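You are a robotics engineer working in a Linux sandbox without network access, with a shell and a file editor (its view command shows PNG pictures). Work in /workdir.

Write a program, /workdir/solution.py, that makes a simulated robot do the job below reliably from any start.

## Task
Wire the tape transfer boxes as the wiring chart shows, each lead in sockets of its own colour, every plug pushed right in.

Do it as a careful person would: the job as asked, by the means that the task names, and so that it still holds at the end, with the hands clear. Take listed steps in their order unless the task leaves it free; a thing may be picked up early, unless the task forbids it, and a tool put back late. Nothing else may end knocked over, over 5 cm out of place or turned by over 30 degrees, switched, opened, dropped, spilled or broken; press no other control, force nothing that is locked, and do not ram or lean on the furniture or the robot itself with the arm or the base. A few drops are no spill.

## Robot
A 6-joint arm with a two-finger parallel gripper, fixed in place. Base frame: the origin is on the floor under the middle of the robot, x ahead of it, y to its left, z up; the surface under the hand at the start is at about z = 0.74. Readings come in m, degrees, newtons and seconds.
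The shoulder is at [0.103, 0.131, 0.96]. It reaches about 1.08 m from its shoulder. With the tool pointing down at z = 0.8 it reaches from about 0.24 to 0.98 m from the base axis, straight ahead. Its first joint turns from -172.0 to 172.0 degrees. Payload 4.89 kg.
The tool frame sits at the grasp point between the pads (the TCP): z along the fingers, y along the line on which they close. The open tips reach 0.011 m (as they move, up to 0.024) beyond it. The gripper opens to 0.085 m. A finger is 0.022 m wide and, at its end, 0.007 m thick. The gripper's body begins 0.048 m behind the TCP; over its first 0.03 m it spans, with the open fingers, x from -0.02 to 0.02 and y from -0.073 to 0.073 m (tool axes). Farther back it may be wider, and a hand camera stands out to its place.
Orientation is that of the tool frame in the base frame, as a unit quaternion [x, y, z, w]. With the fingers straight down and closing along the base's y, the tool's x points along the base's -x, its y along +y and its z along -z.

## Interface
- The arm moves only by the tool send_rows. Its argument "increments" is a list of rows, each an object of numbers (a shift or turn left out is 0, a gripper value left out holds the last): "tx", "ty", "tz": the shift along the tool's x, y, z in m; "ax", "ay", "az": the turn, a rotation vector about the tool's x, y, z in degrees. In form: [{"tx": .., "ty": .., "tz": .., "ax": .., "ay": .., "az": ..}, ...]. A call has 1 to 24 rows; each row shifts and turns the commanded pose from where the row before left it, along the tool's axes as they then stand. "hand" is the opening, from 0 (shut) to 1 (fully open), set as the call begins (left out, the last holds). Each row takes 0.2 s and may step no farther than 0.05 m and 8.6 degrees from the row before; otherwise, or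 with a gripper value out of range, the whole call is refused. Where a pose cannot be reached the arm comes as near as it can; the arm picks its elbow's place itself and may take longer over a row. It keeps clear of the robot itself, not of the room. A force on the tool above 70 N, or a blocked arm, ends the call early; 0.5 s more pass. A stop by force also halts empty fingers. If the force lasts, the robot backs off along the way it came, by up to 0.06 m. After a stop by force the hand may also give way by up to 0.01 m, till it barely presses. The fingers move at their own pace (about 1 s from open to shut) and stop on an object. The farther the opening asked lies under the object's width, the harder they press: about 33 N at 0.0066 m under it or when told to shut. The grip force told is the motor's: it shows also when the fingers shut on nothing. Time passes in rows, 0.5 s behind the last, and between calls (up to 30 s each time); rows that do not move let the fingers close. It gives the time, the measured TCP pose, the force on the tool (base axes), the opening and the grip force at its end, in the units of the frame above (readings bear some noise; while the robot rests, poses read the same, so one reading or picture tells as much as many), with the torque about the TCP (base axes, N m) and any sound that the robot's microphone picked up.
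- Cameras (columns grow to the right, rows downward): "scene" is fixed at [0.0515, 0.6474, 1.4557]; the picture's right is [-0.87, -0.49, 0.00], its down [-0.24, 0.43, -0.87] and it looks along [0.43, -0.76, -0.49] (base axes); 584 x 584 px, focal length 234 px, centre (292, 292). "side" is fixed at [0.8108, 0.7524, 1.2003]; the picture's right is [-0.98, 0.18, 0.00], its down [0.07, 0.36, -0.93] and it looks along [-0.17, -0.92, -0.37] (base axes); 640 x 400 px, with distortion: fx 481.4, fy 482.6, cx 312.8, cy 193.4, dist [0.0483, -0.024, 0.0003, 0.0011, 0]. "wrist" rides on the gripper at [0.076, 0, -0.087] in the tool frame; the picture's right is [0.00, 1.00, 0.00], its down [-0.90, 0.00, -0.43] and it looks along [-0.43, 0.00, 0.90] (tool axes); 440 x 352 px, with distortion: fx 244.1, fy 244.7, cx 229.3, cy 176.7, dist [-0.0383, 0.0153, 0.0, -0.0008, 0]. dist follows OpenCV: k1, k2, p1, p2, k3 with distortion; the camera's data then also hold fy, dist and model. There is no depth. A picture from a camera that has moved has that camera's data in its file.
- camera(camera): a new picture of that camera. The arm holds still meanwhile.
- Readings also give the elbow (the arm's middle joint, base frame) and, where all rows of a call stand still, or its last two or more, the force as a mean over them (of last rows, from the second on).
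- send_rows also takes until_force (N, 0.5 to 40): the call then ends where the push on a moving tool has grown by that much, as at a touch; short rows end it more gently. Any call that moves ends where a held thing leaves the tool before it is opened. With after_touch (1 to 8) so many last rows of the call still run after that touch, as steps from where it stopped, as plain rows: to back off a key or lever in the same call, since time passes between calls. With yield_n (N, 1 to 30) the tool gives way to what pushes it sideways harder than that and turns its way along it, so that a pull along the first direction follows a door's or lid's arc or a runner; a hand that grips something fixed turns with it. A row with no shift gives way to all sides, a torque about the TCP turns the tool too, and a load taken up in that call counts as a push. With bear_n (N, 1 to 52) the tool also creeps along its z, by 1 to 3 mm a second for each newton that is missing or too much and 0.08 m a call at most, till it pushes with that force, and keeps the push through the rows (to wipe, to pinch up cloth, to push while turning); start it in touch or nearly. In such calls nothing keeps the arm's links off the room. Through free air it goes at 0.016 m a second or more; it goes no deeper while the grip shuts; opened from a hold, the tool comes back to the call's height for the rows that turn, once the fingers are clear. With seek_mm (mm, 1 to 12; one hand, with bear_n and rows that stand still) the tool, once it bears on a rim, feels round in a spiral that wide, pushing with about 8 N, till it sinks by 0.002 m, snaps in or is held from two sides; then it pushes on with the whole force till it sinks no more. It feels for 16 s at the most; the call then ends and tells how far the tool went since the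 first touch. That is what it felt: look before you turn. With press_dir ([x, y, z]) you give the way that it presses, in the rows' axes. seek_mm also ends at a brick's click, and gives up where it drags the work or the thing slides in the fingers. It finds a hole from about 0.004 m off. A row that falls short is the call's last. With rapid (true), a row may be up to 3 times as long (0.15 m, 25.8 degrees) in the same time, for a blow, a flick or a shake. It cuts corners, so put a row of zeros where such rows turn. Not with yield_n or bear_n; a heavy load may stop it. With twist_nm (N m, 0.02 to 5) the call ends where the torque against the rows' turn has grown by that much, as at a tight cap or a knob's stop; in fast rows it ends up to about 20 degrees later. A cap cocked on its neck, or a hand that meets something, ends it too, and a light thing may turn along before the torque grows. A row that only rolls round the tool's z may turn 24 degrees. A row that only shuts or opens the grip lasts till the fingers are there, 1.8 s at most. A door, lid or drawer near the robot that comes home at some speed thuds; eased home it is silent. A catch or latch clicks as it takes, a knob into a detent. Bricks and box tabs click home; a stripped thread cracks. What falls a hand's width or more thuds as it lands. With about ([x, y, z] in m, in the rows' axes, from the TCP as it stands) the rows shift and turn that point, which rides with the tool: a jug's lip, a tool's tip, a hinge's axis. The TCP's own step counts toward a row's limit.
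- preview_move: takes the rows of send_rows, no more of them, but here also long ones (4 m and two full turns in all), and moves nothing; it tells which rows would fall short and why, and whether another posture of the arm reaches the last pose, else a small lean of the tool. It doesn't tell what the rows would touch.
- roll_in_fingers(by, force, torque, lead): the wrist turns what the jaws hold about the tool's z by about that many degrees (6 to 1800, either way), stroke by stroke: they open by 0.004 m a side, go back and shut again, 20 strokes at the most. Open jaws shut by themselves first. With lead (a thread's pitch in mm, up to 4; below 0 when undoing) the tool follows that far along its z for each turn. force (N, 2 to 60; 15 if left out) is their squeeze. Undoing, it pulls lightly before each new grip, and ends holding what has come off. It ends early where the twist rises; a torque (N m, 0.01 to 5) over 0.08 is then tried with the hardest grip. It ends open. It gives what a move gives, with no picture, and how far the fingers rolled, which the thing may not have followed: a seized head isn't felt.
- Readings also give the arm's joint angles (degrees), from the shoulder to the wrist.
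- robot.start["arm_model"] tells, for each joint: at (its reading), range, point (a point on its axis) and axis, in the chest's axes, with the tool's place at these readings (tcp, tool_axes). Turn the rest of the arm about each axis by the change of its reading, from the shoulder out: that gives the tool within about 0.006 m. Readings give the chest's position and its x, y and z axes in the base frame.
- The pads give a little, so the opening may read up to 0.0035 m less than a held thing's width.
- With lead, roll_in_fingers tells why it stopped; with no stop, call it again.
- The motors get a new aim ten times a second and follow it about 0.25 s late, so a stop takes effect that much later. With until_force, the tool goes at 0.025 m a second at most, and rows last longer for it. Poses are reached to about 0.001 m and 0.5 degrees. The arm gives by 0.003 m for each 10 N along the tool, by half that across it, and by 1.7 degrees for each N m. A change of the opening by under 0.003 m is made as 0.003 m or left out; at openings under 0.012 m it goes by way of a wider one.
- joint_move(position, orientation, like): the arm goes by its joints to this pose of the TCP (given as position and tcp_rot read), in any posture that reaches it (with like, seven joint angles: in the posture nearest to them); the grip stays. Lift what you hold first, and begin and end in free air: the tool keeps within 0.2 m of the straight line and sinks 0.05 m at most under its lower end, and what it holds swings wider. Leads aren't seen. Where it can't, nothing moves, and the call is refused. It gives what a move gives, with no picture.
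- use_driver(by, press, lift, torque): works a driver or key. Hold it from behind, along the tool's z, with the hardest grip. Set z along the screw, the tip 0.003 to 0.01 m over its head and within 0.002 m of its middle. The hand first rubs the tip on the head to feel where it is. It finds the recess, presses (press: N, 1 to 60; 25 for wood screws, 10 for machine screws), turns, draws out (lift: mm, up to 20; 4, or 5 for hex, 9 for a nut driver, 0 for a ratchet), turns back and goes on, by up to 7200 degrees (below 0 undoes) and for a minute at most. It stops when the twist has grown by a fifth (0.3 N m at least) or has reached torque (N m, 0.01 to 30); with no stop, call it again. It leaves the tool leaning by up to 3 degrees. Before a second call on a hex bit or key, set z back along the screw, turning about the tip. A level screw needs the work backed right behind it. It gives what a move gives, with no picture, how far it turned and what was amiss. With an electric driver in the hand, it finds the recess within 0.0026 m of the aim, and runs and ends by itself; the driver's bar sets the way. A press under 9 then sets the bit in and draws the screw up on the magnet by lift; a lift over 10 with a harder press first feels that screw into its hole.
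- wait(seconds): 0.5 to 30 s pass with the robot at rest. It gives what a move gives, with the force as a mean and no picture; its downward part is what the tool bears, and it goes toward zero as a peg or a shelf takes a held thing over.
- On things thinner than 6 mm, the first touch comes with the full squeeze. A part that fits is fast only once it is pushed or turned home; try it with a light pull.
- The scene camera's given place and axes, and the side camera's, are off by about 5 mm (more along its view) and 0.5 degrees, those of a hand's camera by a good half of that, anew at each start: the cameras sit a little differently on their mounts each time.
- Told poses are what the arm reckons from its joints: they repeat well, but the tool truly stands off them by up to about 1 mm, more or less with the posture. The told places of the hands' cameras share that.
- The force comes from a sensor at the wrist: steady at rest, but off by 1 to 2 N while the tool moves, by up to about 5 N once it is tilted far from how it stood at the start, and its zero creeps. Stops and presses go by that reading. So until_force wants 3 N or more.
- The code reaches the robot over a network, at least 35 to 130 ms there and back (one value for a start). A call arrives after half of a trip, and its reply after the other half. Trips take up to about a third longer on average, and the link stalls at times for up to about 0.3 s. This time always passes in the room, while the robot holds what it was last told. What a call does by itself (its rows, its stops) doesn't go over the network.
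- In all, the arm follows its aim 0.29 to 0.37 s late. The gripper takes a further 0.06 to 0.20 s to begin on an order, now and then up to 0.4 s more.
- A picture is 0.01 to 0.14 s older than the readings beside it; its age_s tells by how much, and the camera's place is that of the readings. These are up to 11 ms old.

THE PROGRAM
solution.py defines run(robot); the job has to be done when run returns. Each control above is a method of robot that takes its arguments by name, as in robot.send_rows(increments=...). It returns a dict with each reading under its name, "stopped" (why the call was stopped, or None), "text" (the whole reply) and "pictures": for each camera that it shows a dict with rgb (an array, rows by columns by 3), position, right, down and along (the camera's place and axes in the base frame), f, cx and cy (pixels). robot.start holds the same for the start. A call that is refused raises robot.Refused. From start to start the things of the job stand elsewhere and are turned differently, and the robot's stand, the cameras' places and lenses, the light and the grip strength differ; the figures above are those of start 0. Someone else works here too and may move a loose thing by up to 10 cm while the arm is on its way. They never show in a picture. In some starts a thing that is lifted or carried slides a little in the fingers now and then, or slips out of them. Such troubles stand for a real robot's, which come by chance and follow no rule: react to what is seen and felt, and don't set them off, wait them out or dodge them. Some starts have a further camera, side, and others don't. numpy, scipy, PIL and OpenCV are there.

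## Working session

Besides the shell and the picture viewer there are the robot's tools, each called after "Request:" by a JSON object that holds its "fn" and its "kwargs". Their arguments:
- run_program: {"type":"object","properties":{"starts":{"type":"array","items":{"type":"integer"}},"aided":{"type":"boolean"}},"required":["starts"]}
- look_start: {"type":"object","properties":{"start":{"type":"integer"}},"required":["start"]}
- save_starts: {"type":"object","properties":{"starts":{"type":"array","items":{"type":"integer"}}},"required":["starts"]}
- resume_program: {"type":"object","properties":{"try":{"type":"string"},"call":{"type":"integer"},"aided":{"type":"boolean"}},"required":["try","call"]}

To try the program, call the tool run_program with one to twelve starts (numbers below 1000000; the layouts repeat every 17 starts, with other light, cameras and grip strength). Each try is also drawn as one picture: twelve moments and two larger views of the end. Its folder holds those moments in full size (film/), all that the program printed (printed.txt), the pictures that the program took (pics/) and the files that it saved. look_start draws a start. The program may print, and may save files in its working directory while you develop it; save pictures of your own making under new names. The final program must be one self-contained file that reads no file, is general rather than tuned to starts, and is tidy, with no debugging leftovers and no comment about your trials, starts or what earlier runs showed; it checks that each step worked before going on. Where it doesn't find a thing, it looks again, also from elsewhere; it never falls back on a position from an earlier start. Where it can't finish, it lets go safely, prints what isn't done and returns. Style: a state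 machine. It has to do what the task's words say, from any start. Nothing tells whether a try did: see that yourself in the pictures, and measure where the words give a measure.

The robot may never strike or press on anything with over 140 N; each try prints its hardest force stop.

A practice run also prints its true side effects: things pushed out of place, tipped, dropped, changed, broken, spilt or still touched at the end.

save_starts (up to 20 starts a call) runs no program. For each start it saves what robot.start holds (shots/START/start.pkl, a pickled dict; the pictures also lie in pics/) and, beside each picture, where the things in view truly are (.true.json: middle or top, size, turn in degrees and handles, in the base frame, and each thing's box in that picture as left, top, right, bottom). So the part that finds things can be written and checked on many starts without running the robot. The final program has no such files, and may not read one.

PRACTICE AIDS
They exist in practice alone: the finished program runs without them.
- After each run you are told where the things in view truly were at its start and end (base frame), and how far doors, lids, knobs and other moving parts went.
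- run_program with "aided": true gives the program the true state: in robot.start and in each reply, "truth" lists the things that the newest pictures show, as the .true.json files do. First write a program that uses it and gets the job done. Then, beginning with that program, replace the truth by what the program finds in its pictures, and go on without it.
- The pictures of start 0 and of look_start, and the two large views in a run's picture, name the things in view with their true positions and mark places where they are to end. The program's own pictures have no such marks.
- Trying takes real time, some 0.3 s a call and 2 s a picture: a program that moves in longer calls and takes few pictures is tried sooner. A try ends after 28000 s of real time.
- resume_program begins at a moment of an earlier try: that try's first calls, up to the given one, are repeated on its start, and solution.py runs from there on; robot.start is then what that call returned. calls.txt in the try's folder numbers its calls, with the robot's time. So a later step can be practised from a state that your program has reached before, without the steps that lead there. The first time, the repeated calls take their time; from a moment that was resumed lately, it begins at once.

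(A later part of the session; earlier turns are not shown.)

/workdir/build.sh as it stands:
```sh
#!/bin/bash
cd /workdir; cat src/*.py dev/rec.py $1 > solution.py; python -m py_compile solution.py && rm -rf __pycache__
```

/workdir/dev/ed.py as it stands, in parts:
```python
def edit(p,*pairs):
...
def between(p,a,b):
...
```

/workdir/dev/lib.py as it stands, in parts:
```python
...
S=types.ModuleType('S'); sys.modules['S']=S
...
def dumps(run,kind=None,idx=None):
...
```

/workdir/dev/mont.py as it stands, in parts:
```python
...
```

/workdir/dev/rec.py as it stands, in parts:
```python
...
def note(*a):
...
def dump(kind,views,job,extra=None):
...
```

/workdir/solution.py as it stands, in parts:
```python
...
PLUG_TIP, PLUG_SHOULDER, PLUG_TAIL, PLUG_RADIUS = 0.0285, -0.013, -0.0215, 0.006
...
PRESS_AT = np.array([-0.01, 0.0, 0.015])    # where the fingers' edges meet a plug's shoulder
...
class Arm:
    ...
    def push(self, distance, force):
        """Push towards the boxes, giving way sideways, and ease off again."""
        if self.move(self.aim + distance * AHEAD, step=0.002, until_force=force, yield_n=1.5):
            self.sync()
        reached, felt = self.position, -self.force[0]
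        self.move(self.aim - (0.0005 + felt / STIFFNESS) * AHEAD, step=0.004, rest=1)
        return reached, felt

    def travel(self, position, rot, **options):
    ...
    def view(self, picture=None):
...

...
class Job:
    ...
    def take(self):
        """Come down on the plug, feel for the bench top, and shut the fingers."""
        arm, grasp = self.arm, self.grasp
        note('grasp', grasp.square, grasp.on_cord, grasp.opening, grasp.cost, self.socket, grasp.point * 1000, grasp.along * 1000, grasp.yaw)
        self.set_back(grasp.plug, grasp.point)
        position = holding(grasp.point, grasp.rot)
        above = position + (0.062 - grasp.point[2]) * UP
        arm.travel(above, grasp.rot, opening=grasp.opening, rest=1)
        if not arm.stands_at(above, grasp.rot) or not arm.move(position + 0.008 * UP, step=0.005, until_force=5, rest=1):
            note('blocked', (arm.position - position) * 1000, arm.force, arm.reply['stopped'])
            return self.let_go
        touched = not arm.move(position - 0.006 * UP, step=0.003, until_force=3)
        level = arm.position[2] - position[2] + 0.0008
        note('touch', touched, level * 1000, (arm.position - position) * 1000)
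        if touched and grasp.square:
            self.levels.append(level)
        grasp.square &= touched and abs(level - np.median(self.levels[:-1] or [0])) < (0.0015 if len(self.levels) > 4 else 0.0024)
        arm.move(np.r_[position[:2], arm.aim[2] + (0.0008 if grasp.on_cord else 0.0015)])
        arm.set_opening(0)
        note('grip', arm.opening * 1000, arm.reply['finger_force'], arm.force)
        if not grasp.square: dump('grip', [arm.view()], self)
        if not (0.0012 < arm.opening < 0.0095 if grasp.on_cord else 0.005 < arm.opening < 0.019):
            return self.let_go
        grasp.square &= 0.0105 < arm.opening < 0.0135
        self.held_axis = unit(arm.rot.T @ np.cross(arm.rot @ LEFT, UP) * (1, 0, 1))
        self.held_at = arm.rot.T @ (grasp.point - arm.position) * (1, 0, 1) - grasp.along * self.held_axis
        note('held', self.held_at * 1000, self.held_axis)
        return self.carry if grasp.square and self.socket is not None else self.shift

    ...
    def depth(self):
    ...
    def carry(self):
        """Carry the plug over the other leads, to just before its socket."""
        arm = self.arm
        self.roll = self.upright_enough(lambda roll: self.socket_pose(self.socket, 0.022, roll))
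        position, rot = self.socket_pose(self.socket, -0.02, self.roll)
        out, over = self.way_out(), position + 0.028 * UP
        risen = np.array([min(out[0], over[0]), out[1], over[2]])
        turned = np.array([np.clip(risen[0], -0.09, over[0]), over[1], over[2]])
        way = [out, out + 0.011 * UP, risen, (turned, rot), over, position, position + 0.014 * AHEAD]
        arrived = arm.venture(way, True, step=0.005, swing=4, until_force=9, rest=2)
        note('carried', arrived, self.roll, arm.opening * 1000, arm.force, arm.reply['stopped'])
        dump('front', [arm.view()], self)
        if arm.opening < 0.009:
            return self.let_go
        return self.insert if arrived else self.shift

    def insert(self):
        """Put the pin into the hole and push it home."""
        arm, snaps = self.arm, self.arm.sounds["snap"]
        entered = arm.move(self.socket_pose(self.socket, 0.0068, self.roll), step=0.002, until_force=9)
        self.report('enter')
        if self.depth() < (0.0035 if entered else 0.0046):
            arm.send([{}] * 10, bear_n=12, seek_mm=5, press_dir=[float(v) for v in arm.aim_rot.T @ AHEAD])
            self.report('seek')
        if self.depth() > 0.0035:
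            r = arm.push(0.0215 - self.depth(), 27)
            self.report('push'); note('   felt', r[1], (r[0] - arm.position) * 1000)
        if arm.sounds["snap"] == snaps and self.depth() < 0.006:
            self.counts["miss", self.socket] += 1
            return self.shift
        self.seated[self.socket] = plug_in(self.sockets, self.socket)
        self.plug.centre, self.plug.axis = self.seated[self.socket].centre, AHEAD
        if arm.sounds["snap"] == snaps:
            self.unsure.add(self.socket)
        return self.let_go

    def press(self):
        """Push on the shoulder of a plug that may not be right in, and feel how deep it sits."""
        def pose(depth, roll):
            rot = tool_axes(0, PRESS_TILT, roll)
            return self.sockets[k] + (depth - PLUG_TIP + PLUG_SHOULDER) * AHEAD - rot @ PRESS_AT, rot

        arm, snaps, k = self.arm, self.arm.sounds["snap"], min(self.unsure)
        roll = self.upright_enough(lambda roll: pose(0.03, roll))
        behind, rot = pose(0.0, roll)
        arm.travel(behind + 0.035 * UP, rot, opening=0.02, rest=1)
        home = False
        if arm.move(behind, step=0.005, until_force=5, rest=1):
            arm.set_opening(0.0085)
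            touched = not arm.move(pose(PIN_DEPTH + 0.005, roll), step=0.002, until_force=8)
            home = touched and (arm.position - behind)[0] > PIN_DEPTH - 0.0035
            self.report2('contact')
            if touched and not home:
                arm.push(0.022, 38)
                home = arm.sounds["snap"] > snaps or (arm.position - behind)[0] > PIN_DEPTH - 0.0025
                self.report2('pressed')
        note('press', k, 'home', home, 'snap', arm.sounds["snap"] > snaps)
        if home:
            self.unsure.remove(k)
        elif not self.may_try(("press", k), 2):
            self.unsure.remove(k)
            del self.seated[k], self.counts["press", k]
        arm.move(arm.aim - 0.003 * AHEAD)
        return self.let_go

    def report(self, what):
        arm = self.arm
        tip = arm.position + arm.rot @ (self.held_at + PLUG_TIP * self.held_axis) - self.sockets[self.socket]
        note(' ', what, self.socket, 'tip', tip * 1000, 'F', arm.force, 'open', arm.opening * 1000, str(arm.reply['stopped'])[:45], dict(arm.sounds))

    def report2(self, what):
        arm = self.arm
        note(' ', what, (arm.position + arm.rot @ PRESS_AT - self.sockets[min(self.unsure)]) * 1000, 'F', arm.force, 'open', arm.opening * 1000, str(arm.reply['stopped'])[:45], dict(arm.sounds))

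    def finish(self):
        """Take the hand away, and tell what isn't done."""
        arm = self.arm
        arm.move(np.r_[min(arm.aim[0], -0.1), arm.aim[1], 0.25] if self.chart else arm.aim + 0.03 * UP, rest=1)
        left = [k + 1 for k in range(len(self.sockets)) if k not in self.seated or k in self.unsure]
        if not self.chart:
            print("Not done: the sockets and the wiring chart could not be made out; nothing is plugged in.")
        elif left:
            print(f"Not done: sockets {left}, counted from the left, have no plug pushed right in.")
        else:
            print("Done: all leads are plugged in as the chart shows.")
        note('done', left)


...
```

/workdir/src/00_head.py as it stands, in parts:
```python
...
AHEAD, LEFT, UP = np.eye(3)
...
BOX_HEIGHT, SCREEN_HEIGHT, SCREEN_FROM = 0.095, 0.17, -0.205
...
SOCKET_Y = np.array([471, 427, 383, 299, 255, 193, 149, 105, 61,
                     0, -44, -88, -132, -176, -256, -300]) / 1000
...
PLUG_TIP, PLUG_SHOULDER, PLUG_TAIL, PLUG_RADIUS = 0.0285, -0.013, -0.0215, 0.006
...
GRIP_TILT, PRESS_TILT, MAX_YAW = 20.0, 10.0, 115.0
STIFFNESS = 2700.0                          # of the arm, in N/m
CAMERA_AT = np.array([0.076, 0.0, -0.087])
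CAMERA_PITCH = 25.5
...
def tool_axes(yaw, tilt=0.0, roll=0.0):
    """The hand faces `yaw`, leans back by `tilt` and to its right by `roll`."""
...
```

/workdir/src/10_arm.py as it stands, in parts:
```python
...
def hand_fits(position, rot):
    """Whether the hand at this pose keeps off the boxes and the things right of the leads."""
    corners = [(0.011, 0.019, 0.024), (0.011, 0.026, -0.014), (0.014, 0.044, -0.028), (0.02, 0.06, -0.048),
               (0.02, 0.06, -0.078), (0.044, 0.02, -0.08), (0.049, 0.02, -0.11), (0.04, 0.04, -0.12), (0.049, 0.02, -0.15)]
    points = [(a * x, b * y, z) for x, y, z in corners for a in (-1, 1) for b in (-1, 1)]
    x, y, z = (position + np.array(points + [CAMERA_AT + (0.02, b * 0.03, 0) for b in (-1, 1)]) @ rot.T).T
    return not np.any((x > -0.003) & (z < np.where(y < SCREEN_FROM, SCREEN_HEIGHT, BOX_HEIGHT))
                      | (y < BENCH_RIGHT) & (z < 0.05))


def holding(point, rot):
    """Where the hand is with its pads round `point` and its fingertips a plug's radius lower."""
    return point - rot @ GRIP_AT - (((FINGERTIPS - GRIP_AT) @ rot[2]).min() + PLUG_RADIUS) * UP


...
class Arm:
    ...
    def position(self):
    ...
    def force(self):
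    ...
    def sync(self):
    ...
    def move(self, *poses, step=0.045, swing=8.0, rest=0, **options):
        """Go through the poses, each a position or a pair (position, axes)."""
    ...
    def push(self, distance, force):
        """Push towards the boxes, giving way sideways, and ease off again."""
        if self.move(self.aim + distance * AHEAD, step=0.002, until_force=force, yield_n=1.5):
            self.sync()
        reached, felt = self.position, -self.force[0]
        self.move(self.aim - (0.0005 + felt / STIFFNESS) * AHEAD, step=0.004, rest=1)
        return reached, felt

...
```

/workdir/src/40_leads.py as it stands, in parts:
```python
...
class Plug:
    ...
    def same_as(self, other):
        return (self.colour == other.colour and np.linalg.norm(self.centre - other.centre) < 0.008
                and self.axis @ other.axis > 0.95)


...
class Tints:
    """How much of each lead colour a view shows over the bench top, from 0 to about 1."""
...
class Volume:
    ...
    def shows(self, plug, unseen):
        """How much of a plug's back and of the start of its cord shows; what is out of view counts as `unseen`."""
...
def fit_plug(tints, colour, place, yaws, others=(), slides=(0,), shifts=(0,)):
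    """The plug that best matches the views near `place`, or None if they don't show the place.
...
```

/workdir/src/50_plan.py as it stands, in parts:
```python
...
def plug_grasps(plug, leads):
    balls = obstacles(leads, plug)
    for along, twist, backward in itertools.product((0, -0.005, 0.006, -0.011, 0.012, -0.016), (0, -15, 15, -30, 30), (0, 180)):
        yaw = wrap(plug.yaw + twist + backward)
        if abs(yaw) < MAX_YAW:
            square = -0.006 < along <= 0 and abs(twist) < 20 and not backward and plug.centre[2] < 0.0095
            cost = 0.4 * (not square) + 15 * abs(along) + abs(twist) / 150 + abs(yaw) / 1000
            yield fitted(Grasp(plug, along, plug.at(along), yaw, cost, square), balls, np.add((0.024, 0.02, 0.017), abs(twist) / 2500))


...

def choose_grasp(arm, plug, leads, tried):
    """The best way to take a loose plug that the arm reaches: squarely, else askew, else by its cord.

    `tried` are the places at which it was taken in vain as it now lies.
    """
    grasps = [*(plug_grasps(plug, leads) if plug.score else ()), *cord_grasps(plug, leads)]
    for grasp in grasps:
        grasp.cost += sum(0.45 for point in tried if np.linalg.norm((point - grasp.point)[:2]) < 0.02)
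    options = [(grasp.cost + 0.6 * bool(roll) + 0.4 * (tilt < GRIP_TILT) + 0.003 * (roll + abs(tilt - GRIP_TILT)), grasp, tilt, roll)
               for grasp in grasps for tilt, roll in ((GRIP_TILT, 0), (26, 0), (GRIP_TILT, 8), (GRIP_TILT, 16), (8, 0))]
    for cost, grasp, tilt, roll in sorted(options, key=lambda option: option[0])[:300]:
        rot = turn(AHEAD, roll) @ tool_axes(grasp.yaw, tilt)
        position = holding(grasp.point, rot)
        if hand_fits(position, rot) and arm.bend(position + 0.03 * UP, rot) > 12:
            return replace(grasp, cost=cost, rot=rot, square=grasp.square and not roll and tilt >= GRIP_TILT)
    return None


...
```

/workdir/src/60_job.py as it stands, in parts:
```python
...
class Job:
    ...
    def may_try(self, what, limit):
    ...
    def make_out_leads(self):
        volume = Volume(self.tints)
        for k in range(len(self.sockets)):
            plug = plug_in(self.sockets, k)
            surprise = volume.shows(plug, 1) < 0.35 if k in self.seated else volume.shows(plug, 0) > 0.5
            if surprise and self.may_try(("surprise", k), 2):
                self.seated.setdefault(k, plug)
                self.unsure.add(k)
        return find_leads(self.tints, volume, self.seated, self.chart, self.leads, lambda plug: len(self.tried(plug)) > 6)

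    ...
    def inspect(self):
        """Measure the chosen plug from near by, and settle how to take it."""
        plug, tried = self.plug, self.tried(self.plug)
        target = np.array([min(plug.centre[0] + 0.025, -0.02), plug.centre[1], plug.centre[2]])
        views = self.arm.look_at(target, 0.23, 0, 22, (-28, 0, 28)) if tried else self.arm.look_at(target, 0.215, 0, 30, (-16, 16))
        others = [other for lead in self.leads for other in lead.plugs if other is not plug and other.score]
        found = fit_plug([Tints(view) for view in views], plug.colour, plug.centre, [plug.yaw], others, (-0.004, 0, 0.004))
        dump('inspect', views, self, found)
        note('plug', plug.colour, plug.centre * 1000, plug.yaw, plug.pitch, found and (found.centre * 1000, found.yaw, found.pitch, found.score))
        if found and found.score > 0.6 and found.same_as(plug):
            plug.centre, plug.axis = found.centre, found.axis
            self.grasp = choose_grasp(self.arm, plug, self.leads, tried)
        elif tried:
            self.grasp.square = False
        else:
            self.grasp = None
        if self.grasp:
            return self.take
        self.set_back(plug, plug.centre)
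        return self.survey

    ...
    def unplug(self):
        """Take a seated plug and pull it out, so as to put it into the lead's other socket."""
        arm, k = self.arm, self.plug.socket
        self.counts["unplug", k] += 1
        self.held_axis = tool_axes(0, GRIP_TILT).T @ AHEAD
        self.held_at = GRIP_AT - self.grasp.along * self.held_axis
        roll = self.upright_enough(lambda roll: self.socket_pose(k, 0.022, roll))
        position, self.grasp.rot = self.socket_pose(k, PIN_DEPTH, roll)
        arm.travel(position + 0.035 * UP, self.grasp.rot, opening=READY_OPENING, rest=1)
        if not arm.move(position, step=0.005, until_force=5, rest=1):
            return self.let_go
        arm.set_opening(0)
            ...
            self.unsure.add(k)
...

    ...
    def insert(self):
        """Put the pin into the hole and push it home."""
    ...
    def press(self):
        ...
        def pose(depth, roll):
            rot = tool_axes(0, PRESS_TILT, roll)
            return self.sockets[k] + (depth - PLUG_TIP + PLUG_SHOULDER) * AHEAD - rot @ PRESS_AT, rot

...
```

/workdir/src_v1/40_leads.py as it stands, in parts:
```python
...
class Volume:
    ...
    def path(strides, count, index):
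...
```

```bash
cd /workdir && cp -r src src_v4 && cat dev/lib.py && grep -h "^plug" runs/017_*/log.txt | awk '{print}' | python -c "
import sys,re
n=0
for l in sys.stdin:
    n+=1
    m=re.findall(r'-?\d+\.?\d*(?:e-?\d+)?',l)
    v=list(map(float,m))
    if len(v)<11 or v[10]<0.75 or sum((v[i]-v[i+5])**2 for i in range(3))>16: print(l.strip())
print(n)"
```

```text
import sys,glob,pickle,types,cv2,numpy as np,os,time
sys.path.insert(0,'/workdir/dev')
from mont import mont
np.set_printoptions(precision=3,suppress=True,linewidth=170)
S=types.ModuleType('S'); sys.modules['S']=S
exec(compile(''.join(open(f).read() for f in sorted(glob.glob('/workdir/src/*.py'))),'S','exec'),S.__dict__)
def views(run):
    V,axes,origin=pickle.load(open(f'/workdir/runs/{run}/views.pkl','rb')); out={}
    for k,d in V.items():
        v=S.View(dict(rgb=d['rgb'],f=d['focal'][0],fy=d['focal'][1],cx=d['principal'][0],cy=d['principal'][1],dist=d['dist'],position=d['told_centre'],right=d['told_rot'][0],down=d['told_rot'][1],along=d['told_rot'][2]))
        v.rot,v.centre=d['rot'],d['centre']; out[k]=v
    return out,axes,origin
def log(run):
    out=[]
    with open(f'/workdir/runs/{run}/log.pkl','rb') as f:
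        while True:
            try: out.append(pickle.load(f))
            except Exception: return out
def show(ims,cols,sc,names=None,fn='m'):
    ims=[np.repeat(np.clip(i*255,0,255).astype(np.uint8)[...,None],3,2) if i.ndim==2 else i for i in ims]
    cv2.imwrite(f'/workdir/v/{fn}.png',mont([np.ascontiguousarray(i[:,:,::-1]) for i in ims],cols,sc,names))
def _obj(o):
    if isinstance(o,dict):
        d={k:_obj(v) for k,v in o.items() if k!='_'}
        if '_' in o:
            c=getattr(S,o['_']); x=c.__new__(c); x.__dict__.update(d); return x
        return d
    if isinstance(o,list): return [_obj(v) for v in o]
    return o
def show_leads(L): return ' | '.join(f'{l.colour[0]} c{l.cost:.0f}'+(f' m{l.margin:.0f}' if l.margin<1e3 else '')+' '+' '.join(f'#{p.socket}' if p.socket is not None else f'{p.centre[1]*1000:.0f}/{p.score:.2f}' for p in l.plugs) for l in L)
def dumps(run,kind=None,idx=None):
    out=[]
    with open(f'/workdir/runs/{run}/dump.pkl','rb') as f:
        while True:
            try: d=pickle.load(f)
            except Exception: return out
            if kind is None or d['kind'] in kind.split(','): out.append(_obj(d) if idx is None or len(out) in idx else None)
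def mosaic(vs,z=0.004,cell=0.001,yr=(0.56,-0.43),xr=(0.02,-0.30)):
    x,y=np.meshgrid(np.arange(*xr,-cell),np.arange(*yr,-cell),indexing='ij')
    P=np.stack([x,y,np.full_like(x,z)],-1); acc=0;w=0
    for v in vs:
        yc=v.on_plane(v.lens[:2,2],2,0)[1]
        ww=(v.clear(v.project(P))+1e-12)*np.exp(-np.abs(y-yc)/0.006)
        acc=acc+v.resample(P)*ww[...,None]; w=w+ww
    return np.ascontiguousarray((acc/w[...,None]).astype(np.uint8))
def px(p): return np.rint(np.stack([(0.56-p[...,1])*1000,(0.02-p[...,0])*1000],-1)).astype(np.int32)
def draw(vs,leads,cords=True):
    im=mosaic(vs)
    for k,l in enumerate(leads):
        if cords: cv2.polylines(im,[px(l.cord)],False,[(255,0,255),(0,120,0),(0,160,255)][k%3],1)
        for q in l.plugs:
            if q.socket is None: cv2.arrowedLine(im,*map(tuple,px(q.at(np.array([-0.013,0.028]))).tolist()),(0,0,255),1)
    return im
plug white [-129.56   -0.11    8.22] 57.07 -3.482 ([-127.18    0.94    4.84] 54.44 -13.08 0.8124)
plug yellow [-179.21   50.33    9.04] -87.42 -14.01 ([-179.88   44.55    5.06] -79.22 -11.22 0.7255)
plug yellow [-199.39  469.17   14.8 ] 75.6 8.146 ([-197.66  474.48   13.76] 81.08 8.688 0.06377)
plug yellow [-199.07  468.51   16.14] 75.57 7.89 ([-202.34  467.57   17.31] 81.54 9.037 0.3744)
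plug yellow [-199.1   441.68   15.9 ] 80.4 6.742 ([-197.38  447.2    13.97] 89.24 15.68 0.06492)
plug yellow [-198.99  441.12   18.01] 81.33 3.569 ([-197.47  446.65   18.46] 83.87 6.947 0.08977)
plug yellow [-203.94  396.52   13.57] 82.82 3.527 ([-206.43  398.81    7.42] 85.21 6.34 0.9393)
178
```

```bash
cd /workdir/dev && cat > it.py <<'E'
from lib import *
n=0; T=0
for r in sorted(glob.glob('/workdir/runs/01[3467]*')):
    run=r.split('/')[-1]
    for d in dumps(run,'inspect'):
        j=d['job']; old=d['extra']; p=j['plug']; leads=j['leads']
        others=[o for l in leads for o in l.plugs if o.score and np.linalg.norm(o.centre-p.centre)>1e-9]
        t=[S.Tints(v) for v in d['views']]
        t0=time.time()
        st=np.arange(-2,3)*0.004
        fits=[S.fit_plug(t,p.colour,np.r_[p.centre[:2],z],[p.yaw],others,st,st) for z in (p.centre[2],S.PLUG_RADIUS)]
        T+=time.time()-t0
        f=max(filter(None,fits),key=lambda f:f.score,default=None); n+=1
        if not old or not f or old.score<0.7 or np.linalg.norm(f.centre-old.centre)>0.001 or f.score<old.score-0.02:
            print(run,d['n'],p.colour,p.centre*1000,round(p.yaw),'|',old and (old.centre*1000,round(old.yaw),round(old.score,2)),'|',f and (f.centre*1000,round(f.yaw),round(f.score,2)))
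print(n,T/n)
E
python it.py 2>&1 | sed 's/array//g' | cut -c1-220
```

```text
013_start17 452 white [-163.968  200.772    7.108] -7 | (([-163.675,  200.463,    8.07 ]), -7, 0.88) | (([-162.323,  200.622,    6.962]), -6, 0.87)
013_start17 519 white [-196.689  224.421    7.023] -2 | (([-195.927,  224.959,    8.604]), -2, 0.85) | (([-194.439,  224.865,    8.248]), -2, 0.87)
013_start17 587 white [-176.307  158.348    8.27 ] -80 | (([-175.996,  157.352,    6.756]), -81, 0.83) | (([-175.922,  158.555,    6.272]), -86, 0.85)
013_start20 292 white [ -74.731 -180.013    6.991] 24 | (([ -74.644, -179.663,    7.356]), 24, 0.84) | (([ -73.418, -178.806,    5.85 ]), 25, 0.87)
014_start22 561 white [-92.417 296.266   5.092] 35 | (([-90.949, 297.113,   4.515]), 34, 0.9) | (([-91.566, 296.551,   6.453]), 34, 0.91)
014_start34 1005 white [-38.931 282.811   9.505] -142 | (([-39.097, 279.659,   3.915]), -152, 0.42) | (([-40.291, 278.266,   8.063]), -145, 0.32)
017_start45 200 yellow [-199.387  469.172   14.797] 76 | (([-197.664,  474.483,   13.756]), 81, 0.06) | (([-201.678,  474.396,    6.565]), 82, 0.98)
017_start45 216 yellow [-199.066  468.505   16.137] 76 | (([-202.335,  467.572,   17.313]), 82, 0.37) | (([-201.21 ,  474.41 ,    6.195]), 80, 0.96)
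017_start45 259 yellow [-199.098  441.683   15.903] 80 | (([-197.377,  447.199,   13.974]), 89, 0.06) | (([-201.553,  446.686,    6.999]), 86, 0.98)
017_start45 275 yellow [-198.993  441.12    18.006] 81 | (([-197.474,  446.646,   18.462]), 84, 0.09) | (([-201.095,  446.564,    6.397]), 85, 0.97)
017_start45 319 yellow [-203.942  396.52    13.572] 83 | (([-206.427,  398.807,    7.425]), 85, 0.94) | (([-205.871,  399.1  ,    6.105]), 88, 0.98)
017_start50 614 white [-189.404  146.009    4.184] -85 | (([-190.121,  145.809,    4.99 ]), -83, 0.89) | (([-189.625,  146.04 ,    4.036]), -80, 0.9)
340 0.017405533089357265
```

```bash
cd /workdir && cat > /tmp/e1.py <<'E'
import sys; sys.path.insert(0,'dev'); from ed import *
edit(H,("STIFFNESS = 2700.0                          # of the arm, in N/m\n","SCREEN_TILT = 6.0                           # so much more keeps the wrist off the tall screen box\n"))
edit(A,("""        if self.move(self.aim + distance * AHEAD, step=0.002, until_force=force, yield_n=1.5):
            self.sync()
        reached, felt = self.position, -self.force[0]
        self.move(self.aim - (0.0005 + felt / STIFFNESS) * AHEAD, step=0.004, rest=1)
""","""        self.move(self.aim + distance * AHEAD, step=0.002, until_force=force, yield_n=1.5)
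        reached, felt = self.position, -self.force[0]
        self.move(np.r_[self.position[0] - 0.0005, self.aim[1:]], step=0.004, rest=1)
"""),
("(0.044, 0.02, -0.08), (0.049, 0.02, -0.11), (0.04, 0.04, -0.12), (0.049, 0.02, -0.15)]","(0.044, 0.02, -0.08), (0.055, 0.02, -0.11), (0.045, 0.04, -0.12), (0.055, 0.02, -0.15)]"),
("def holding(point, rot):",'''def more_tilt(socket):
    """How much farther than usual the hand has to lean back at a socket."""
    return SCREEN_TILT if socket is not None and SOCKET_Y[socket] < SCREEN_FROM else 0.0


def holding(point, rot):'''))
edit(L,("np.linalg.norm(self.centre - other.centre) < 0.008","np.linalg.norm((self.centre - other.centre)[:2]) < 0.008"))
edit(P,("(0, -0.005, 0.006, -0.011, 0.012, -0.016)","(0, -0.005, 0.006, -0.011, 0.012)"),
("def choose_grasp(arm, plug, leads, tried):","def choose_grasp(arm, plug, leads, tried, usual=GRIP_TILT):"),
("""    `tried` are the places at which it was taken in vain as it now lies.
""","""    `tried` are the places at which it was taken in vain as it now lies, and `usual` is the hand's tilt.
"""),
("""0.4 * (tilt < GRIP_TILT) + 0.003 * (roll + abs(tilt - GRIP_TILT)), grasp, tilt, roll)
               for grasp in grasps for tilt, roll in ((GRIP_TILT, 0), (26, 0), (GRIP_TILT, 8), (GRIP_TILT, 16), (8, 0))]""",
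"""0.4 * (tilt < usual) + 0.003 * (roll + abs(tilt - usual)), grasp, tilt, roll)
               for grasp in grasps for tilt, roll in ((usual, 0), (26, 0), (usual, 8), (usual, 16), (8, 0))]"""),
("not roll and tilt >= GRIP_TILT)","not roll and tilt >= usual)"))
edit(J,("""            surprise = volume.shows(plug, 1) < 0.35 if k in self.seated else volume.shows(plug, 0) > 0.5
            if surprise and self.may_try(("surprise", k), 2):
                self.seated.setdefault(k, plug)
                self.unsure.add(k)
""","""            if k in self.seated and volume.shows(plug, 1) < 0.3:
                note('gone', k)
                del self.seated[k]
                self.unsure.discard(k)
            elif k not in self.seated and volume.shows(plug, 0) > 0.5 and self.may_try(("found seated", k), 2):
                note('found seated', k)
                self.seated[k] = plug
                self.unsure.add(k)
"""),
("""        found = fit_plug([Tints(view) for view in views], plug.colour, plug.centre, [plug.yaw], others, (-0.004, 0, 0.004))
""","""        tints, offsets = [Tints(view) for view in views], np.arange(-2, 3) * 0.004
        fits = [fit_plug(tints, plug.colour, np.r_[plug.centre[:2], height], [plug.yaw], others, offsets, offsets)
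                for height in (plug.centre[2], PLUG_RADIUS)]
        found = max(filter(None, fits), key=lambda fit: fit.score, default=None)
"""),
("self.grasp = choose_grasp(self.arm, plug, self.leads, tried)","self.grasp = choose_grasp(self.arm, plug, self.leads, tried, GRIP_TILT + more_tilt(self.socket))"),
("self.held_axis = tool_axes(0, GRIP_TILT).T @ AHEAD","self.held_axis = tool_axes(0, GRIP_TILT + max(more_tilt(k), more_tilt(self.socket))).T @ AHEAD"),
("rot = tool_axes(0, PRESS_TILT, roll)","rot = tool_axes(0, PRESS_TILT + more_tilt(k), roll)"))
E
python /tmp/e1.py && ./build.sh && cd dev && python - <<'E'
from lib import *
for tilt in (20,26):
  for dep in (14,17,20,22,25):
    rot=S.tool_axes(0,tilt); p=np.array([dep/1000-S.PLUG_TIP,-0.256,0.04])-rot@S.GRIP_AT
    print(tilt,dep,S.hand_fits(p,rot),end=' | ')
  print()
for tilt in (10,16,18,20):
  for dep in (14,17,20,22,25):
    rot=S.tool_axes(0,tilt); p=np.array([dep/1000-S.PLUG_TIP+S.PLUG_SHOULDER,-0.256,0.04])-rot@S.PRESS_AT
    print(tilt,dep,S.hand_fits(p,rot),end=' | ')
  print()
E
```

```text
20 14 True | 20 17 False | 20 20 False | 20 22 False | 20 25 False | 
26 14 True | 26 17 False | 26 20 False | 26 22 False | 26 25 False | 
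10 14 True | 10 17 True | 10 20 True | 10 22 False | 10 25 False | 
16 14 True | 16 17 True | 16 20 True | 16 22 True | 16 25 True | 
18 14 True | 18 17 True | 18 20 True | 18 22 True | 18 25 True | 
20 14 True | 20 17 True | 20 20 True | 20 22 True | 20 25 True | 
```

```bash
cd /workdir && cat > /tmp/e2.py <<'E'
import sys,re; sys.path.insert(0,'dev'); from ed import *
edit(A,("        reached, felt = self.position, -self.force[0]\n","        note('   felt', -self.force[0], (self.aim - self.position) * 1000)\n"),("        return reached, felt\n",""))
edit(J,("""            r = arm.push(0.0215 - self.depth(), 27)
            self.report('push'); note('   felt', r[1], (r[0] - arm.position) * 1000)
""","""            arm.push(0.0215 - self.depth(), 27)
            report(self, 'push')
"""),("self.report('enter')","report(self, 'enter')"),("self.report('seek')","report(self, 'seek')"),
("self.report2('contact')","report2(self, 'contact')"),("self.report2('pressed')","report2(self, 'pressed')"),
(between(J,"    def report(self, what):","    def finish(self):"),""),
("        if not grasp.square: dump('grip', [arm.view()], self)\n",""),
("        dump('grip', [arm.view()], self)\n",""),("        dump('front', [arm.view()], self)\n",""))
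open('dev/rec.py','a').write('''
def report(self, what):
    arm = self.arm
    tip = arm.position + arm.rot @ (self.held_at + PLUG_TIP * self.held_axis) - self.sockets[self.socket]
    note(' ', what, self.socket, 'tip', tip * 1000, 'F', arm.force, 'open', arm.opening * 1000, str(arm.reply['stopped'])[:45], dict(arm.sounds))
def report2(self, what):
    arm = self.arm
    note(' ', what, (arm.position + arm.rot @ PRESS_AT - self.sockets[min(self.unsure)]) * 1000, 'F', arm.force, 'open', arm.opening * 1000, str(arm.reply['stopped'])[:45], dict(arm.sounds))
''')
E
python /tmp/e2.py && cat > final.sh <<'E'
#!/bin/bash
cd /workdir; cat src/*.py | grep -v -E '^\s*(note|dump|report|report2)\(' > solution.py; python -m py_compile solution.py && rm -rf __pycache__
E
chmod +x final.sh && ./final.sh && wc solution.py && grep -n -E "note|dump|report|robot\.n\b" solution.py; python -m pyflakes solution.py 2>&1 | head; awk 'length>120' solution.py | wc -l; awk 'length>130' solution.py | wc -l; ./build.sh; cat dev/fin.py dev/sm.py; rm -rf runs/010* runs/011* runs/012*
```

```text
 1429  9042 73544 solution.py
python3.13: No module named pyflakes
30
9
from lib import *
# fin.py NNN : the last survey of each run of a batch: whole bench with traced pairings' costs, and the strip of seated plugs
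ims=[];names=[]
for r in sorted(glob.glob(f'/workdir/runs/{sys.argv[1]}*'))[slice(*map(int,sys.argv[2:])) if sys.argv[2:] else slice(None)]:
    run=r.split('/')[-1]; n=open(r+'/log.txt').read().count('\nleads '); d=dumps(run,'survey',[n-1])[n-1]
    im=mosaic(d['views'][:5],0.018,0.001,(0.53,-0.36),(0.0,-0.24)); c=0.0005; row=[]
    for k,s in enumerate(d['job']['sockets']):
        x,y=np.meshgrid(np.arange(-0.008,-0.048,-c),s[1]+np.arange(0.0135,-0.0135,-c)[:54],indexing='ij'); P=np.stack([x,y,np.full_like(x,0.04)],-1)
        v=max(d['views'][:5],key=lambda v:v.clear(v.project(P)).mean()-abs(v.centre[1]-s[1]))
        p=v.resample(P); p[int(0.0195/c),:10]=(0,255,0); p[int(0.0295/c),:10]=(255,0,0); row.append(p)
    row=np.hstack(row); row=np.pad(row,((0,0),(0,im.shape[1]-row.shape[1]),(0,0)))
    ims.append(np.vstack([row,im])); names.append(run[9:]); print(run,[round(l.cost) for l in d['job']['leads']])
show(ims,2,1,names)
import sys,glob,subprocess,re
sys.path.insert(0,'/workdir/dev')
from lib import log,np
# sm.py NNN : only the rounds of a batch in which something was out of the ordinary
for r in sorted(glob.glob(f'/workdir/runs/{sys.argv[1]}*')):
    r=r.split('/')[-1]; L=subprocess.run(['python','/workdir/dev/lg.py',r],capture_output=True,text=True).stdout.splitlines()
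    T='\n'.join(L); calls=log(r)
    odd=[(i,str(o.get('stopped'))[:30]) for i,(n,kw,o) in enumerate(calls) if o.get('stopped') and 'as much as was asked' not in o['stopped']]
    snd=[(i,o['heard']) for i,(n,kw,o) in enumerate(calls) if o.get('heard') and str(o['heard'])!='snap']
    print('==',r,len(L)-2,'rounds, doubt',T.count('DOUBT'),'way',T.count('WAY'),'seek',T.count('seek'),'press',T.count('PRESS'),'grip',round(np.median([o['finger_force'] for n,kw,o in calls if kw.get('hand')==0] or [0])),odd,snd, L[-1].split('done')[-1])
    if len(sys.argv)>2: continue
    for l in L[1:-1]:
        l2=re.sub(r' PRESS\d+ homeT snapT','',l)
        if re.search(r'SNAG|NOTOUCH|BLOCKED|carriedF|PRESS|unplug|g0|CORD|ASKEW',l2) or ' p' not in l and 'WAY' not in l: print('  ',l[:150].replace(' DOUBT',''))
```

Request:
{"fn": "run_program", "kwargs": {"starts": [51,52,53,54,55,56,58,59,63]}}

```text
start 51: the program ran to its end; ended at 2097 s after 1283 calls; force stops 0; side effects: none; picture: runs/018_start51/film.png
truly, at the start (base frame, m): yellow lead middle [0.767, 0.162, 0.742]; yellow plug middle [0.895, 0.16, 0.746], turned -102.0 degrees; yellow plug middle [0.885, 0.113, 0.746], turned -102.0 degrees; white lead middle [0.597, 0.066, 0.743]; white plug middle [0.692, -0.023, 0.746], turned -141.0 degrees; white plug middle [0.641, -0.053, 0.746], turned -150.0 degrees; red lead middle [0.72, 0.042, 0.742]; red plug middle [0.833, -0.017, 0.746], turned -128.0 degrees; red plug middle [0.804, -0.055, 0.746], turned -128.0 degrees; yellow lead middle [0.644, -0.031, 0.742]; yellow plug middle [0.739, -0.117, 0.746], turned -142.0 degrees; yellow plug middle [0.701, -0.145, 0.746], turned -143.0 degrees; white lead middle [0.494, -0.166, 0.742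]; white plug middle [0.589, -0.252, 0.746], turned -143.0 degrees; white plug middle [0.55, -0.281, 0.746], turned -143.0 degrees; red lead middle [0.588, -0.086, 0.742]
truly, at the end (base frame, m): yellow lead middle [0.844, 0.085, 0.76]; yellow plug middle [0.988, 0.063, 0.78], turned -135.0 degrees; yellow plug middle [0.867, -0.058, 0.78], turned -135.0 degrees; white lead middle [0.798, 0.028, 0.762]; white plug middle [0.957, 0.032, 0.78], turned -135.0 degrees; white plug middle [0.792, -0.133, 0.78], turned -135.0 degrees; red lead middle [0.766, -0.004, 0.759]; red plug middle [0.926, 0.001, 0.78], turned -135.0 degrees; red plug middle [0.761, -0.164, 0.78], turned -135.0 degrees; yellow lead middle [0.67, -0.105, 0.761]; yellow plug middle [0.836, -0.089, 0.78], turned -135.0 degrees; yellow plug middle [0.656, -0.269, 0.78], turned -135.0 degrees; white lead middle [0.589, -0.168, 0.76]; white plug middle [0.73, -0.195, 0.78], turned -135.0 degrees; white plug middle [0.624, -0.301, 0.78], turned -135.0 degrees; red lead middle [0.575, -0.184, 0.759]
Done: all leads are plugged in as the chart shows.

start 52: the program ran to its end; ended at 1165 s after 625 calls; force stops 0; side effects: none; picture: runs/018_start52/film.png
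truly, at the start (base frame, m): yellow lead middle [0.949, 0.242, 0.739]; yellow plug middle [1.017, 0.134, 0.746], turned -160.0 degrees; yellow plug middle [0.972, 0.117, 0.746], turned -160.0 degrees; white lead middle [0.754, 0.063, 0.742]; white plug middle [0.844, -0.026, 0.746], turned -146.0 degrees; white plug middle [0.804, -0.054, 0.746], turned -146.0 degrees; red lead middle [0.857, 0.077, 0.742]; red plug middle [0.978, 0.036, 0.746], turned -120.0 degrees; red plug middle [0.954, -0.006, 0.746], turned -120.0 degrees; yellow lead middle [0.635, 0.024, 0.742]; yellow plug middle [0.726, -0.066, 0.746], turned -145.0 degrees; yellow plug middle [0.686, -0.093, 0.746], turned -146.0 degrees; white lead middle [0.532, -0.18, 0.743]; white plug middle [0.633, -0.258, 0.746], turned -138.0 degrees; white plug middle [0.596, -0.289, 0.746], turned -139.0 degrees; red lead middle [0.595, -0.17, 0.743]
truly, at the end (base frame, m): yellow lead middle [0.897, 0.044, 0.762]; yellow plug middle [1.059, 0.064, 0.78], turned -134.0 degrees; yellow plug middle [0.937, -0.058, 0.78], turned -135.0 degrees; white lead middle [0.866, 0.026, 0.761]; white plug middle [1.028, 0.032, 0.78], turned -134.0 degrees; white plug middle [0.863, -0.133, 0.78], turned -135.0 degrees; red lead middle [0.849, 0.002, 0.761]; red plug middle [0.997, 0.001, 0.78], turned -135.0 degrees; red plug middle [0.832, -0.164, 0.78], turned -135.0 degrees; yellow lead middle [0.731, -0.14, 0.766]; yellow plug middle [0.906, -0.089, 0.78], turned -134.0 degrees; yellow plug middle [0.726, -0.269, 0.78], turned -135.0 degrees; white lead middle [0.65, -0.202, 0.765]; white plug middle [0.8, -0.195, 0.78], turned -135.0 degrees; white plug middle [0.695, -0.301, 0.78], turned -135.0 degrees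; red lead middle [0.648, -0.189, 0.76]
Done: all leads are plugged in as the chart shows.

start 53: the program ran to its end; ended at 1258 s after 649 calls; force stops 0; side effects: none; picture: runs/018_start53/film.png
truly, at the start (base frame, m): yellow lead middle [0.795, 0.169, 0.741]; yellow plug middle [0.86, 0.059, 0.746], turned -161.0 degrees; yellow plug middle [0.814, 0.043, 0.746], turned -161.0 degrees; white lead middle [0.523, -0.054, 0.742]; white plug middle [0.631, -0.121, 0.746], turned -133.0 degrees; white plug middle [0.595, -0.16, 0.746], turned -134.0 degrees; red lead middle [0.666, 0.063, 0.742]; red plug middle [0.777, -0.001, 0.746], turned -131.0 degrees; red plug middle [0.745, -0.037, 0.746], turned -131.0 degrees; yellow lead middle [0.634, -0.134, 0.743]; yellow plug middle [0.75, -0.186, 0.746], turned -124.0 degrees; yellow plug middle [0.723, -0.226, 0.746], turned -124.0 degrees; white lead middle [0.416, -0.325, 0.742]; white plug middle [0.532, -0.377, 0.746], turned -125.0 degrees; white plug middle [0.505, -0.416, 0.746], turned -125.0 degrees; red lead middle [0.503, -0.172, 0.742]
truly, at the end (base frame, m): yellow lead middle [0.81, -0.019, 0.759]; yellow plug middle [0.953, -0.042, 0.78], turned -135.0 degrees; yellow plug middle [0.832, -0.164, 0.78], turned -135.0 degrees; white lead middle [0.759, -0.087, 0.761]; white plug middle [0.922, -0.073, 0.78], turned -135.0 degrees; white plug middle [0.757, -0.239, 0.78], turned -135.0 degrees; red lead middle [0.737, -0.104, 0.761]; red plug middle [0.891, -0.105, 0.78], turned -135.0 degrees; red plug middle [0.726, -0.27, 0.78], turned -136.0 degrees; yellow lead middle [0.665, -0.197, 0.761]; yellow plug middle [0.8, -0.195, 0.78], turned -135.0 degrees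; yellow plug middle [0.62, -0.375, 0.78], turned -136.0 degrees; white lead middle [0.549, -0.279, 0.761]; white plug middle [0.694, -0.301, 0.78], turned -135.0 degrees; white plug middle [0.589, -0.407, 0.78], turned -135.0 degrees; red lead middle [0.534, -0.293, 0.761]
Done: all leads are plugged in as the chart shows.

start 54: the program ran to its end; ended at 1762 s after 1032 calls; force stops 1, the hardest at 88 N; side effects: none; picture: runs/018_start54/film.png
truly, at the start (base frame, m): yellow lead middle [0.786, 0.23, 0.744]; yellow plug middle [0.911, 0.208, 0.746], turned -113.0 degrees; yellow plug middle [0.9, 0.177, 0.746], turned -102.0 degrees; white lead middle [0.685, 0.071, 0.744]; white plug middle [0.801, 0.02, 0.746], turned -124.0 degrees; white plug middle [0.775, -0.019, 0.746], turned -126.0 degrees; red lead middle [0.834, 0.144, 0.743]; red plug middle [0.946, 0.071, 0.746], turned -128.0 degrees; red plug middle [0.907, 0.048, 0.746], turned -130.0 degrees; yellow lead middle [0.639, 0.079, 0.745]; yellow plug middle [0.683, -0.034, 0.746], turned -167.0 degrees; yellow plug middle [0.642, -0.054, 0.746], turned -169.0 degrees; white lead middle [0.492, -0.213, 0.742]; white plug middle [0.613, -0.253, 0.746], turned -119.0 degrees; white plug middle [0.59, -0.295, 0.746], turned -119.0 degrees; red lead middle [0.619, -0.067, 0.742]
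truly, at the end (base frame, m): yellow lead middle [0.883, 0.117, 0.766]; yellow plug middle [1.024, 0.099, 0.78], turned -135.0 degrees; yellow plug middle [0.902, -0.023, 0.78], turned -135.0 degrees; white lead middle [0.826, 0.042, 0.783]; white plug middle [0.993, 0.068, 0.78], turned -135.0 degrees; white plug middle [0.827, -0.097, 0.78], turned -135.0 degrees; red lead middle [0.804, 0.035, 0.771]; red plug middle [0.796, -0.129, 0.78], turned 45.0 degrees; red plug middle [0.962, 0.037, 0.78], turned 45.0 degrees; yellow lead middle [0.722, -0.105, 0.771]; yellow plug middle [0.871, -0.054, 0.78], turned 45.0 degrees; yellow plug middle [0.691, -0.234, 0.78], turned -135.0 degrees; white lead middle [0.614, -0.154, 0.76]; white plug middle [0.765, -0.16, 0.78], turned -135.0 degrees; white plug middle [0.659, -0.265, 0.78], turned -135.0 degrees; red lead middle [0.597, -0.159, 0.761]
Done: all leads are plugged in as the chart shows.

start 55: the program ran to its end; ended at 1395 s after 733 calls; force stops 0; side effects: none; picture: runs/018_start55/film.png
truly, at the start (base frame, m): yellow lead middle [0.719, 0.141, 0.742]; yellow plug middle [0.833, 0.084, 0.746], turned -127.0 degrees; yellow plug middle [0.804, 0.045, 0.746], turned -127.0 degrees; white lead middle [0.571, -0.001, 0.742]; white plug middle [0.687, -0.055, 0.746], turned -126.0 degrees; white plug middle [0.658, -0.094, 0.746], turned -126.0 degrees; red lead middle [0.674, 0.06, 0.742]; red plug middle [0.782, -0.009, 0.746], turned -134.0 degrees; red plug middle [0.749, -0.044, 0.746], turned -134.0 degrees; yellow lead middle [0.519, -0.076, 0.742]; yellow plug middle [0.622, -0.152, 0.746], turned -137.0 degrees; yellow plug middle [0.587, -0.184, 0.746], turned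 -137.0 degrees; white lead middle [0.391, -0.226, 0.742]; white plug middle [0.468, -0.328, 0.746], turned -154.0 degrees; white plug middle [0.424, -0.349, 0.746], turned -154.0 degrees; red lead middle [0.466, -0.202, 0.742]
truly, at the end (base frame, m): yellow lead middle [0.755, -0.031, 0.763]; yellow plug middle [0.918, -0.007, 0.78], turned -134.0 degrees; yellow plug middle [0.796, -0.129, 0.78], turned -135.0 degrees; white lead middle [0.724, -0.046, 0.761]; white plug middle [0.887, -0.038, 0.78], turned -135.0 degrees; white plug middle [0.721, -0.204, 0.78], turned -135.0 degrees; red lead middle [0.706, -0.07, 0.762]; red plug middle [0.856, -0.069, 0.78], turned -135.0 degrees; red plug middle [0.69, -0.235, 0.78], turned -135.0 degrees; yellow lead middle [0.6, -0.176, 0.762]; yellow plug middle [0.765, -0.16, 0.78], turned -135.0 degrees; yellow plug middle [0.585, -0.34, 0.78], turned -135.0 degrees; white lead middle [0.523, -0.233, 0.759]; white plug middle [0.659, -0.266, 0.78], turned -135.0 degrees; white plug middle [0.554, -0.371, 0.78], turned -135.0 degrees; red lead middle [0.49, -0.265, 0.759]
Done: all leads are plugged in as the chart shows.

start 56: the program ran to its end; ended at 37 s after 21 calls; force stops 0; side effects: none; picture: runs/018_start56/film.png
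truly, at the start (base frame, m): yellow lead middle [0.913, 0.046, 0.745]; yellow plug middle [1.041, 0.072, 0.746], turned -85.0 degrees; yellow plug middle [1.036, 0.026, 0.746], turned -93.0 degrees; white lead middle [0.777, 0.013, 0.742]; white plug middle [0.891, -0.043, 0.746], turned -129.0 degrees; white plug middle [0.862, -0.083, 0.746], turned -129.0 degrees; red lead middle [0.897, 0.088, 0.743]; red plug middle [0.985, -0.005, 0.747], turned -145.0 degrees; red plug middle [0.943, -0.03, 0.746], turned -144.0 degrees; yellow lead middle [0.754, 0.0, 0.745]; yellow plug middle [0.829, -0.112, 0.746], turned -151.0 degrees; yellow plug middle [0.786, -0.112, 0.746], turned -149.0 degrees; white lead middle [0.599, -0.206, 0.742]; white plug middle [0.67, -0.315, 0.746], turned -153.0 degrees; white plug middle [0.628, -0.325, 0.746], turned -156.0 degrees; red lead middle [0.716, -0.102, 0.742]
truly, at the end (base frame, m): yellow lead middle [0.913, 0.046, 0.745]; yellow plug middle [1.041, 0.072, 0.746], turned -85.0 degrees; yellow plug middle [1.036, 0.026, 0.746], turned -93.0 degrees; white lead middle [0.777, 0.013, 0.742]; white plug middle [0.891, -0.043, 0.746], turned -129.0 degrees; white plug middle [0.862, -0.083, 0.746], turned -129.0 degrees; red lead middle [0.897, 0.088, 0.743]; red plug middle [0.985, -0.005, 0.747], turned -145.0 degrees; red plug middle [0.943, -0.03, 0.746], turned -144.0 degrees; yellow lead middle [0.754, 0.0, 0.745]; yellow plug middle [0.829, -0.112, 0.746], turned -151.0 degrees; yellow plug middle [0.786, -0.112, 0.746], turned -149.0 degrees; white lead middle [0.599, -0.206, 0.742]; white plug middle [0.67, -0.315, 0.746], turned -153.0 degrees; white plug middle [0.628, -0.325, 0.746], turned -156.0 degrees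; red lead middle [0.716, -0.102, 0.742]
Not done: the sockets and the wiring chart could not be made out; nothing is plugged in.

start 58: the program ran to its end; ended at 1395 s after 819 calls; force stops 1, the hardest at 115 N; side effects: none; picture: runs/018_start58/film.png
truly, at the start (base frame, m): yellow lead middle [0.802, 0.281, 0.742]; yellow plug middle [0.926, 0.252, 0.746], turned -114.0 degrees; yellow plug middle [0.907, 0.208, 0.746], turned -114.0 degrees; white lead middle [0.714, 0.093, 0.742]; white plug middle [0.832, 0.045, 0.746], turned -123.0 degrees; white plug middle [0.805, 0.005, 0.746], turned -123.0 degrees; red lead middle [0.787, 0.162, 0.742]; red plug middle [0.907, 0.118, 0.746], turned -121.0 degrees; red plug middle [0.883, 0.077, 0.746], turned -121.0 degrees; yellow lead middle [0.616, 0.098, 0.742]; yellow plug middle [0.712, 0.004, 0.746], turned -139.0 degrees; yellow plug middle [0.665, -0.011, 0.746], turned -143.0 degrees; white lead middle [0.466, -0.128, 0.744]; white plug middle [0.598, -0.128, 0.746], turned -98.0 degrees; white plug middle [0.58, -0.173, 0.746], turned -101.0 degrees; red lead middle [0.576, -0.017, 0.742]
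truly, at the end (base frame, m): yellow lead middle [0.884, 0.195, 0.759]; yellow plug middle [1.024, 0.169, 0.78], turned -135.0 degrees; yellow plug middle [0.902, 0.048, 0.78], turned -135.0 degrees; white lead middle [0.828, 0.127, 0.761]; white plug middle [0.993, 0.138, 0.78], turned -134.0 degrees; white plug middle [0.827, -0.027, 0.78], turned -135.0 degrees; red lead middle [0.808, 0.109, 0.759]; red plug middle [0.962, 0.107, 0.78], turned -135.0 degrees; red plug middle [0.796, -0.058, 0.78], turned -136.0 degrees; yellow lead middle [0.706, 0.002, 0.761]; yellow plug middle [0.871, 0.017, 0.78], turned -135.0 degrees; yellow plug middle [0.691, -0.163, 0.78], turned -135.0 degrees; white lead middle [0.619, -0.151, 0.777]; white plug middle [0.765, -0.09, 0.78], turned -134.0 degrees; white plug middle [0.659, -0.195, 0.78], turned -134.0 degrees; red lead middle [0.597, -0.087, 0.761]
Not done: sockets [14, 16], counted from the left, have no plug pushed right in.

start 59: the program ran to its end; ended at 1188 s after 622 calls; force stops 0; side effects: none; picture: runs/018_start59/film.png
truly, at the start (base frame, m): yellow lead middle [0.902, 0.13, 0.742]; yellow plug middle [1.026, 0.098, 0.746], turned -115.0 degrees; yellow plug middle [1.005, 0.055, 0.746], turned -115.0 degrees; white lead middle [0.716, 0.068, 0.744]; white plug middle [0.817, -0.019, 0.746], turned -136.0 degrees; white plug middle [0.774, -0.035, 0.746], turned -132.0 degrees; red lead middle [0.761, 0.129, 0.742]; red plug middle [0.883, 0.092, 0.746], turned -118.0 degrees; red plug middle [0.861, 0.049, 0.746], turned -118.0 degrees; yellow lead middle [0.67, 0.038, 0.743]; yellow plug middle [0.722, -0.078, 0.746], turned -165.0 degrees; yellow plug middle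 [0.663, -0.092, 0.746], turned -174.0 degrees; white lead middle [0.544, -0.143, 0.742]; white plug middle [0.637, -0.23, 0.746], turned -144.0 degrees; white plug middle [0.598, -0.258, 0.746], turned -144.0 degrees; red lead middle [0.667, -0.103, 0.744]
truly, at the end (base frame, m): yellow lead middle [0.916, 0.087, 0.759]; yellow plug middle [1.059, 0.064, 0.78], turned -135.0 degrees; yellow plug middle [0.938, -0.058, 0.78], turned -135.0 degrees; white lead middle [0.86, 0.015, 0.76]; white plug middle [1.028, 0.032, 0.78], turned -134.0 degrees; white plug middle [0.863, -0.133, 0.78], turned -135.0 degrees; red lead middle [0.845, -0.006, 0.76]; red plug middle [0.997, 0.001, 0.78], turned -135.0 degrees; red plug middle [0.831, -0.164, 0.78], turned -135.0 degrees; yellow lead middle [0.734, -0.133, 0.76]; yellow plug middle [0.906, -0.089, 0.78], turned -134.0 degrees; yellow plug middle [0.726, -0.269, 0.78], turned -134.0 degrees; white lead middle [0.664, -0.165, 0.756]; white plug middle [0.8, -0.195, 0.78], turned -135.0 degrees; white plug middle [0.695, -0.3, 0.78], turned -135.0 degrees; red lead middle [0.649, -0.189, 0.762]
Done: all leads are plugged in as the chart shows.

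start 63: the program ran to its end; ended at 1703 s after 915 calls; force stops 0; side effects: none; picture: runs/018_start63/film.png
truly, at the start (base frame, m): yellow lead middle [0.632, 0.459, 0.742]; yellow plug middle [0.76, 0.466, 0.746], turned -97.0 degrees; yellow plug middle [0.753, 0.418, 0.746], turned -97.0 degrees; white lead middle [0.593, 0.261, 0.742]; white plug middle [0.715, 0.247, 0.746], turned -105.0 degrees; white plug middle [0.709, 0.198, 0.746], turned -110.0 degrees; red lead middle [0.618, 0.345, 0.742]; red plug middle [0.743, 0.374, 0.746], turned -87.0 degrees; red plug middle [0.744, 0.325, 0.746], turned -89.0 degrees; yellow lead middle [0.566, 0.105, 0.743]; yellow plug middle [0.695, 0.128, 0.746], turned -87.0 degrees; yellow plug middle [0.687, 0.087, 0.747], turned -85.0 degrees; white lead middle [0.601, -0.06, 0.742]; white plug middle [0.728, -0.056, 0.746], turned -99.0 degrees; white plug middle [0.721, -0.104, 0.746], turned -99.0 degrees; red lead middle [0.639, 0.04, 0.744]
truly, at the end (base frame, m): yellow lead middle [0.688, 0.346, 0.759]; yellow plug middle [0.804, 0.444, 0.78], turned -90.0 degrees; yellow plug middle [0.804, 0.272, 0.78], turned -90.0 degrees; white lead middle [0.696, 0.274, 0.76]; white plug middle [0.804, 0.4, 0.78], turned -89.0 degrees; white plug middle [0.804, 0.166, 0.78], turned -90.0 degrees; red lead middle [0.7, 0.259, 0.76]; red plug middle [0.803, 0.356, 0.78], turned -90.0 degrees; red plug middle [0.804, 0.123, 0.78], turned -91.0 degrees; yellow lead middle [0.7, 0.088, 0.759]; yellow plug middle [0.804, 0.228, 0.78], turned -89.0 degrees; yellow plug middle [0.804, -0.027, 0.78], turned -90.0 degrees; white lead middle [0.691, 0.023, 0.759]; white plug middle [0.804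, 0.078, 0.78], turned -90.0 degrees; white plug middle [0.804, -0.071, 0.78], turned -90.0 degrees; red lead middle [0.702, -0.005, 0.763]
Done: all leads are plugged in as the chart shows.
```

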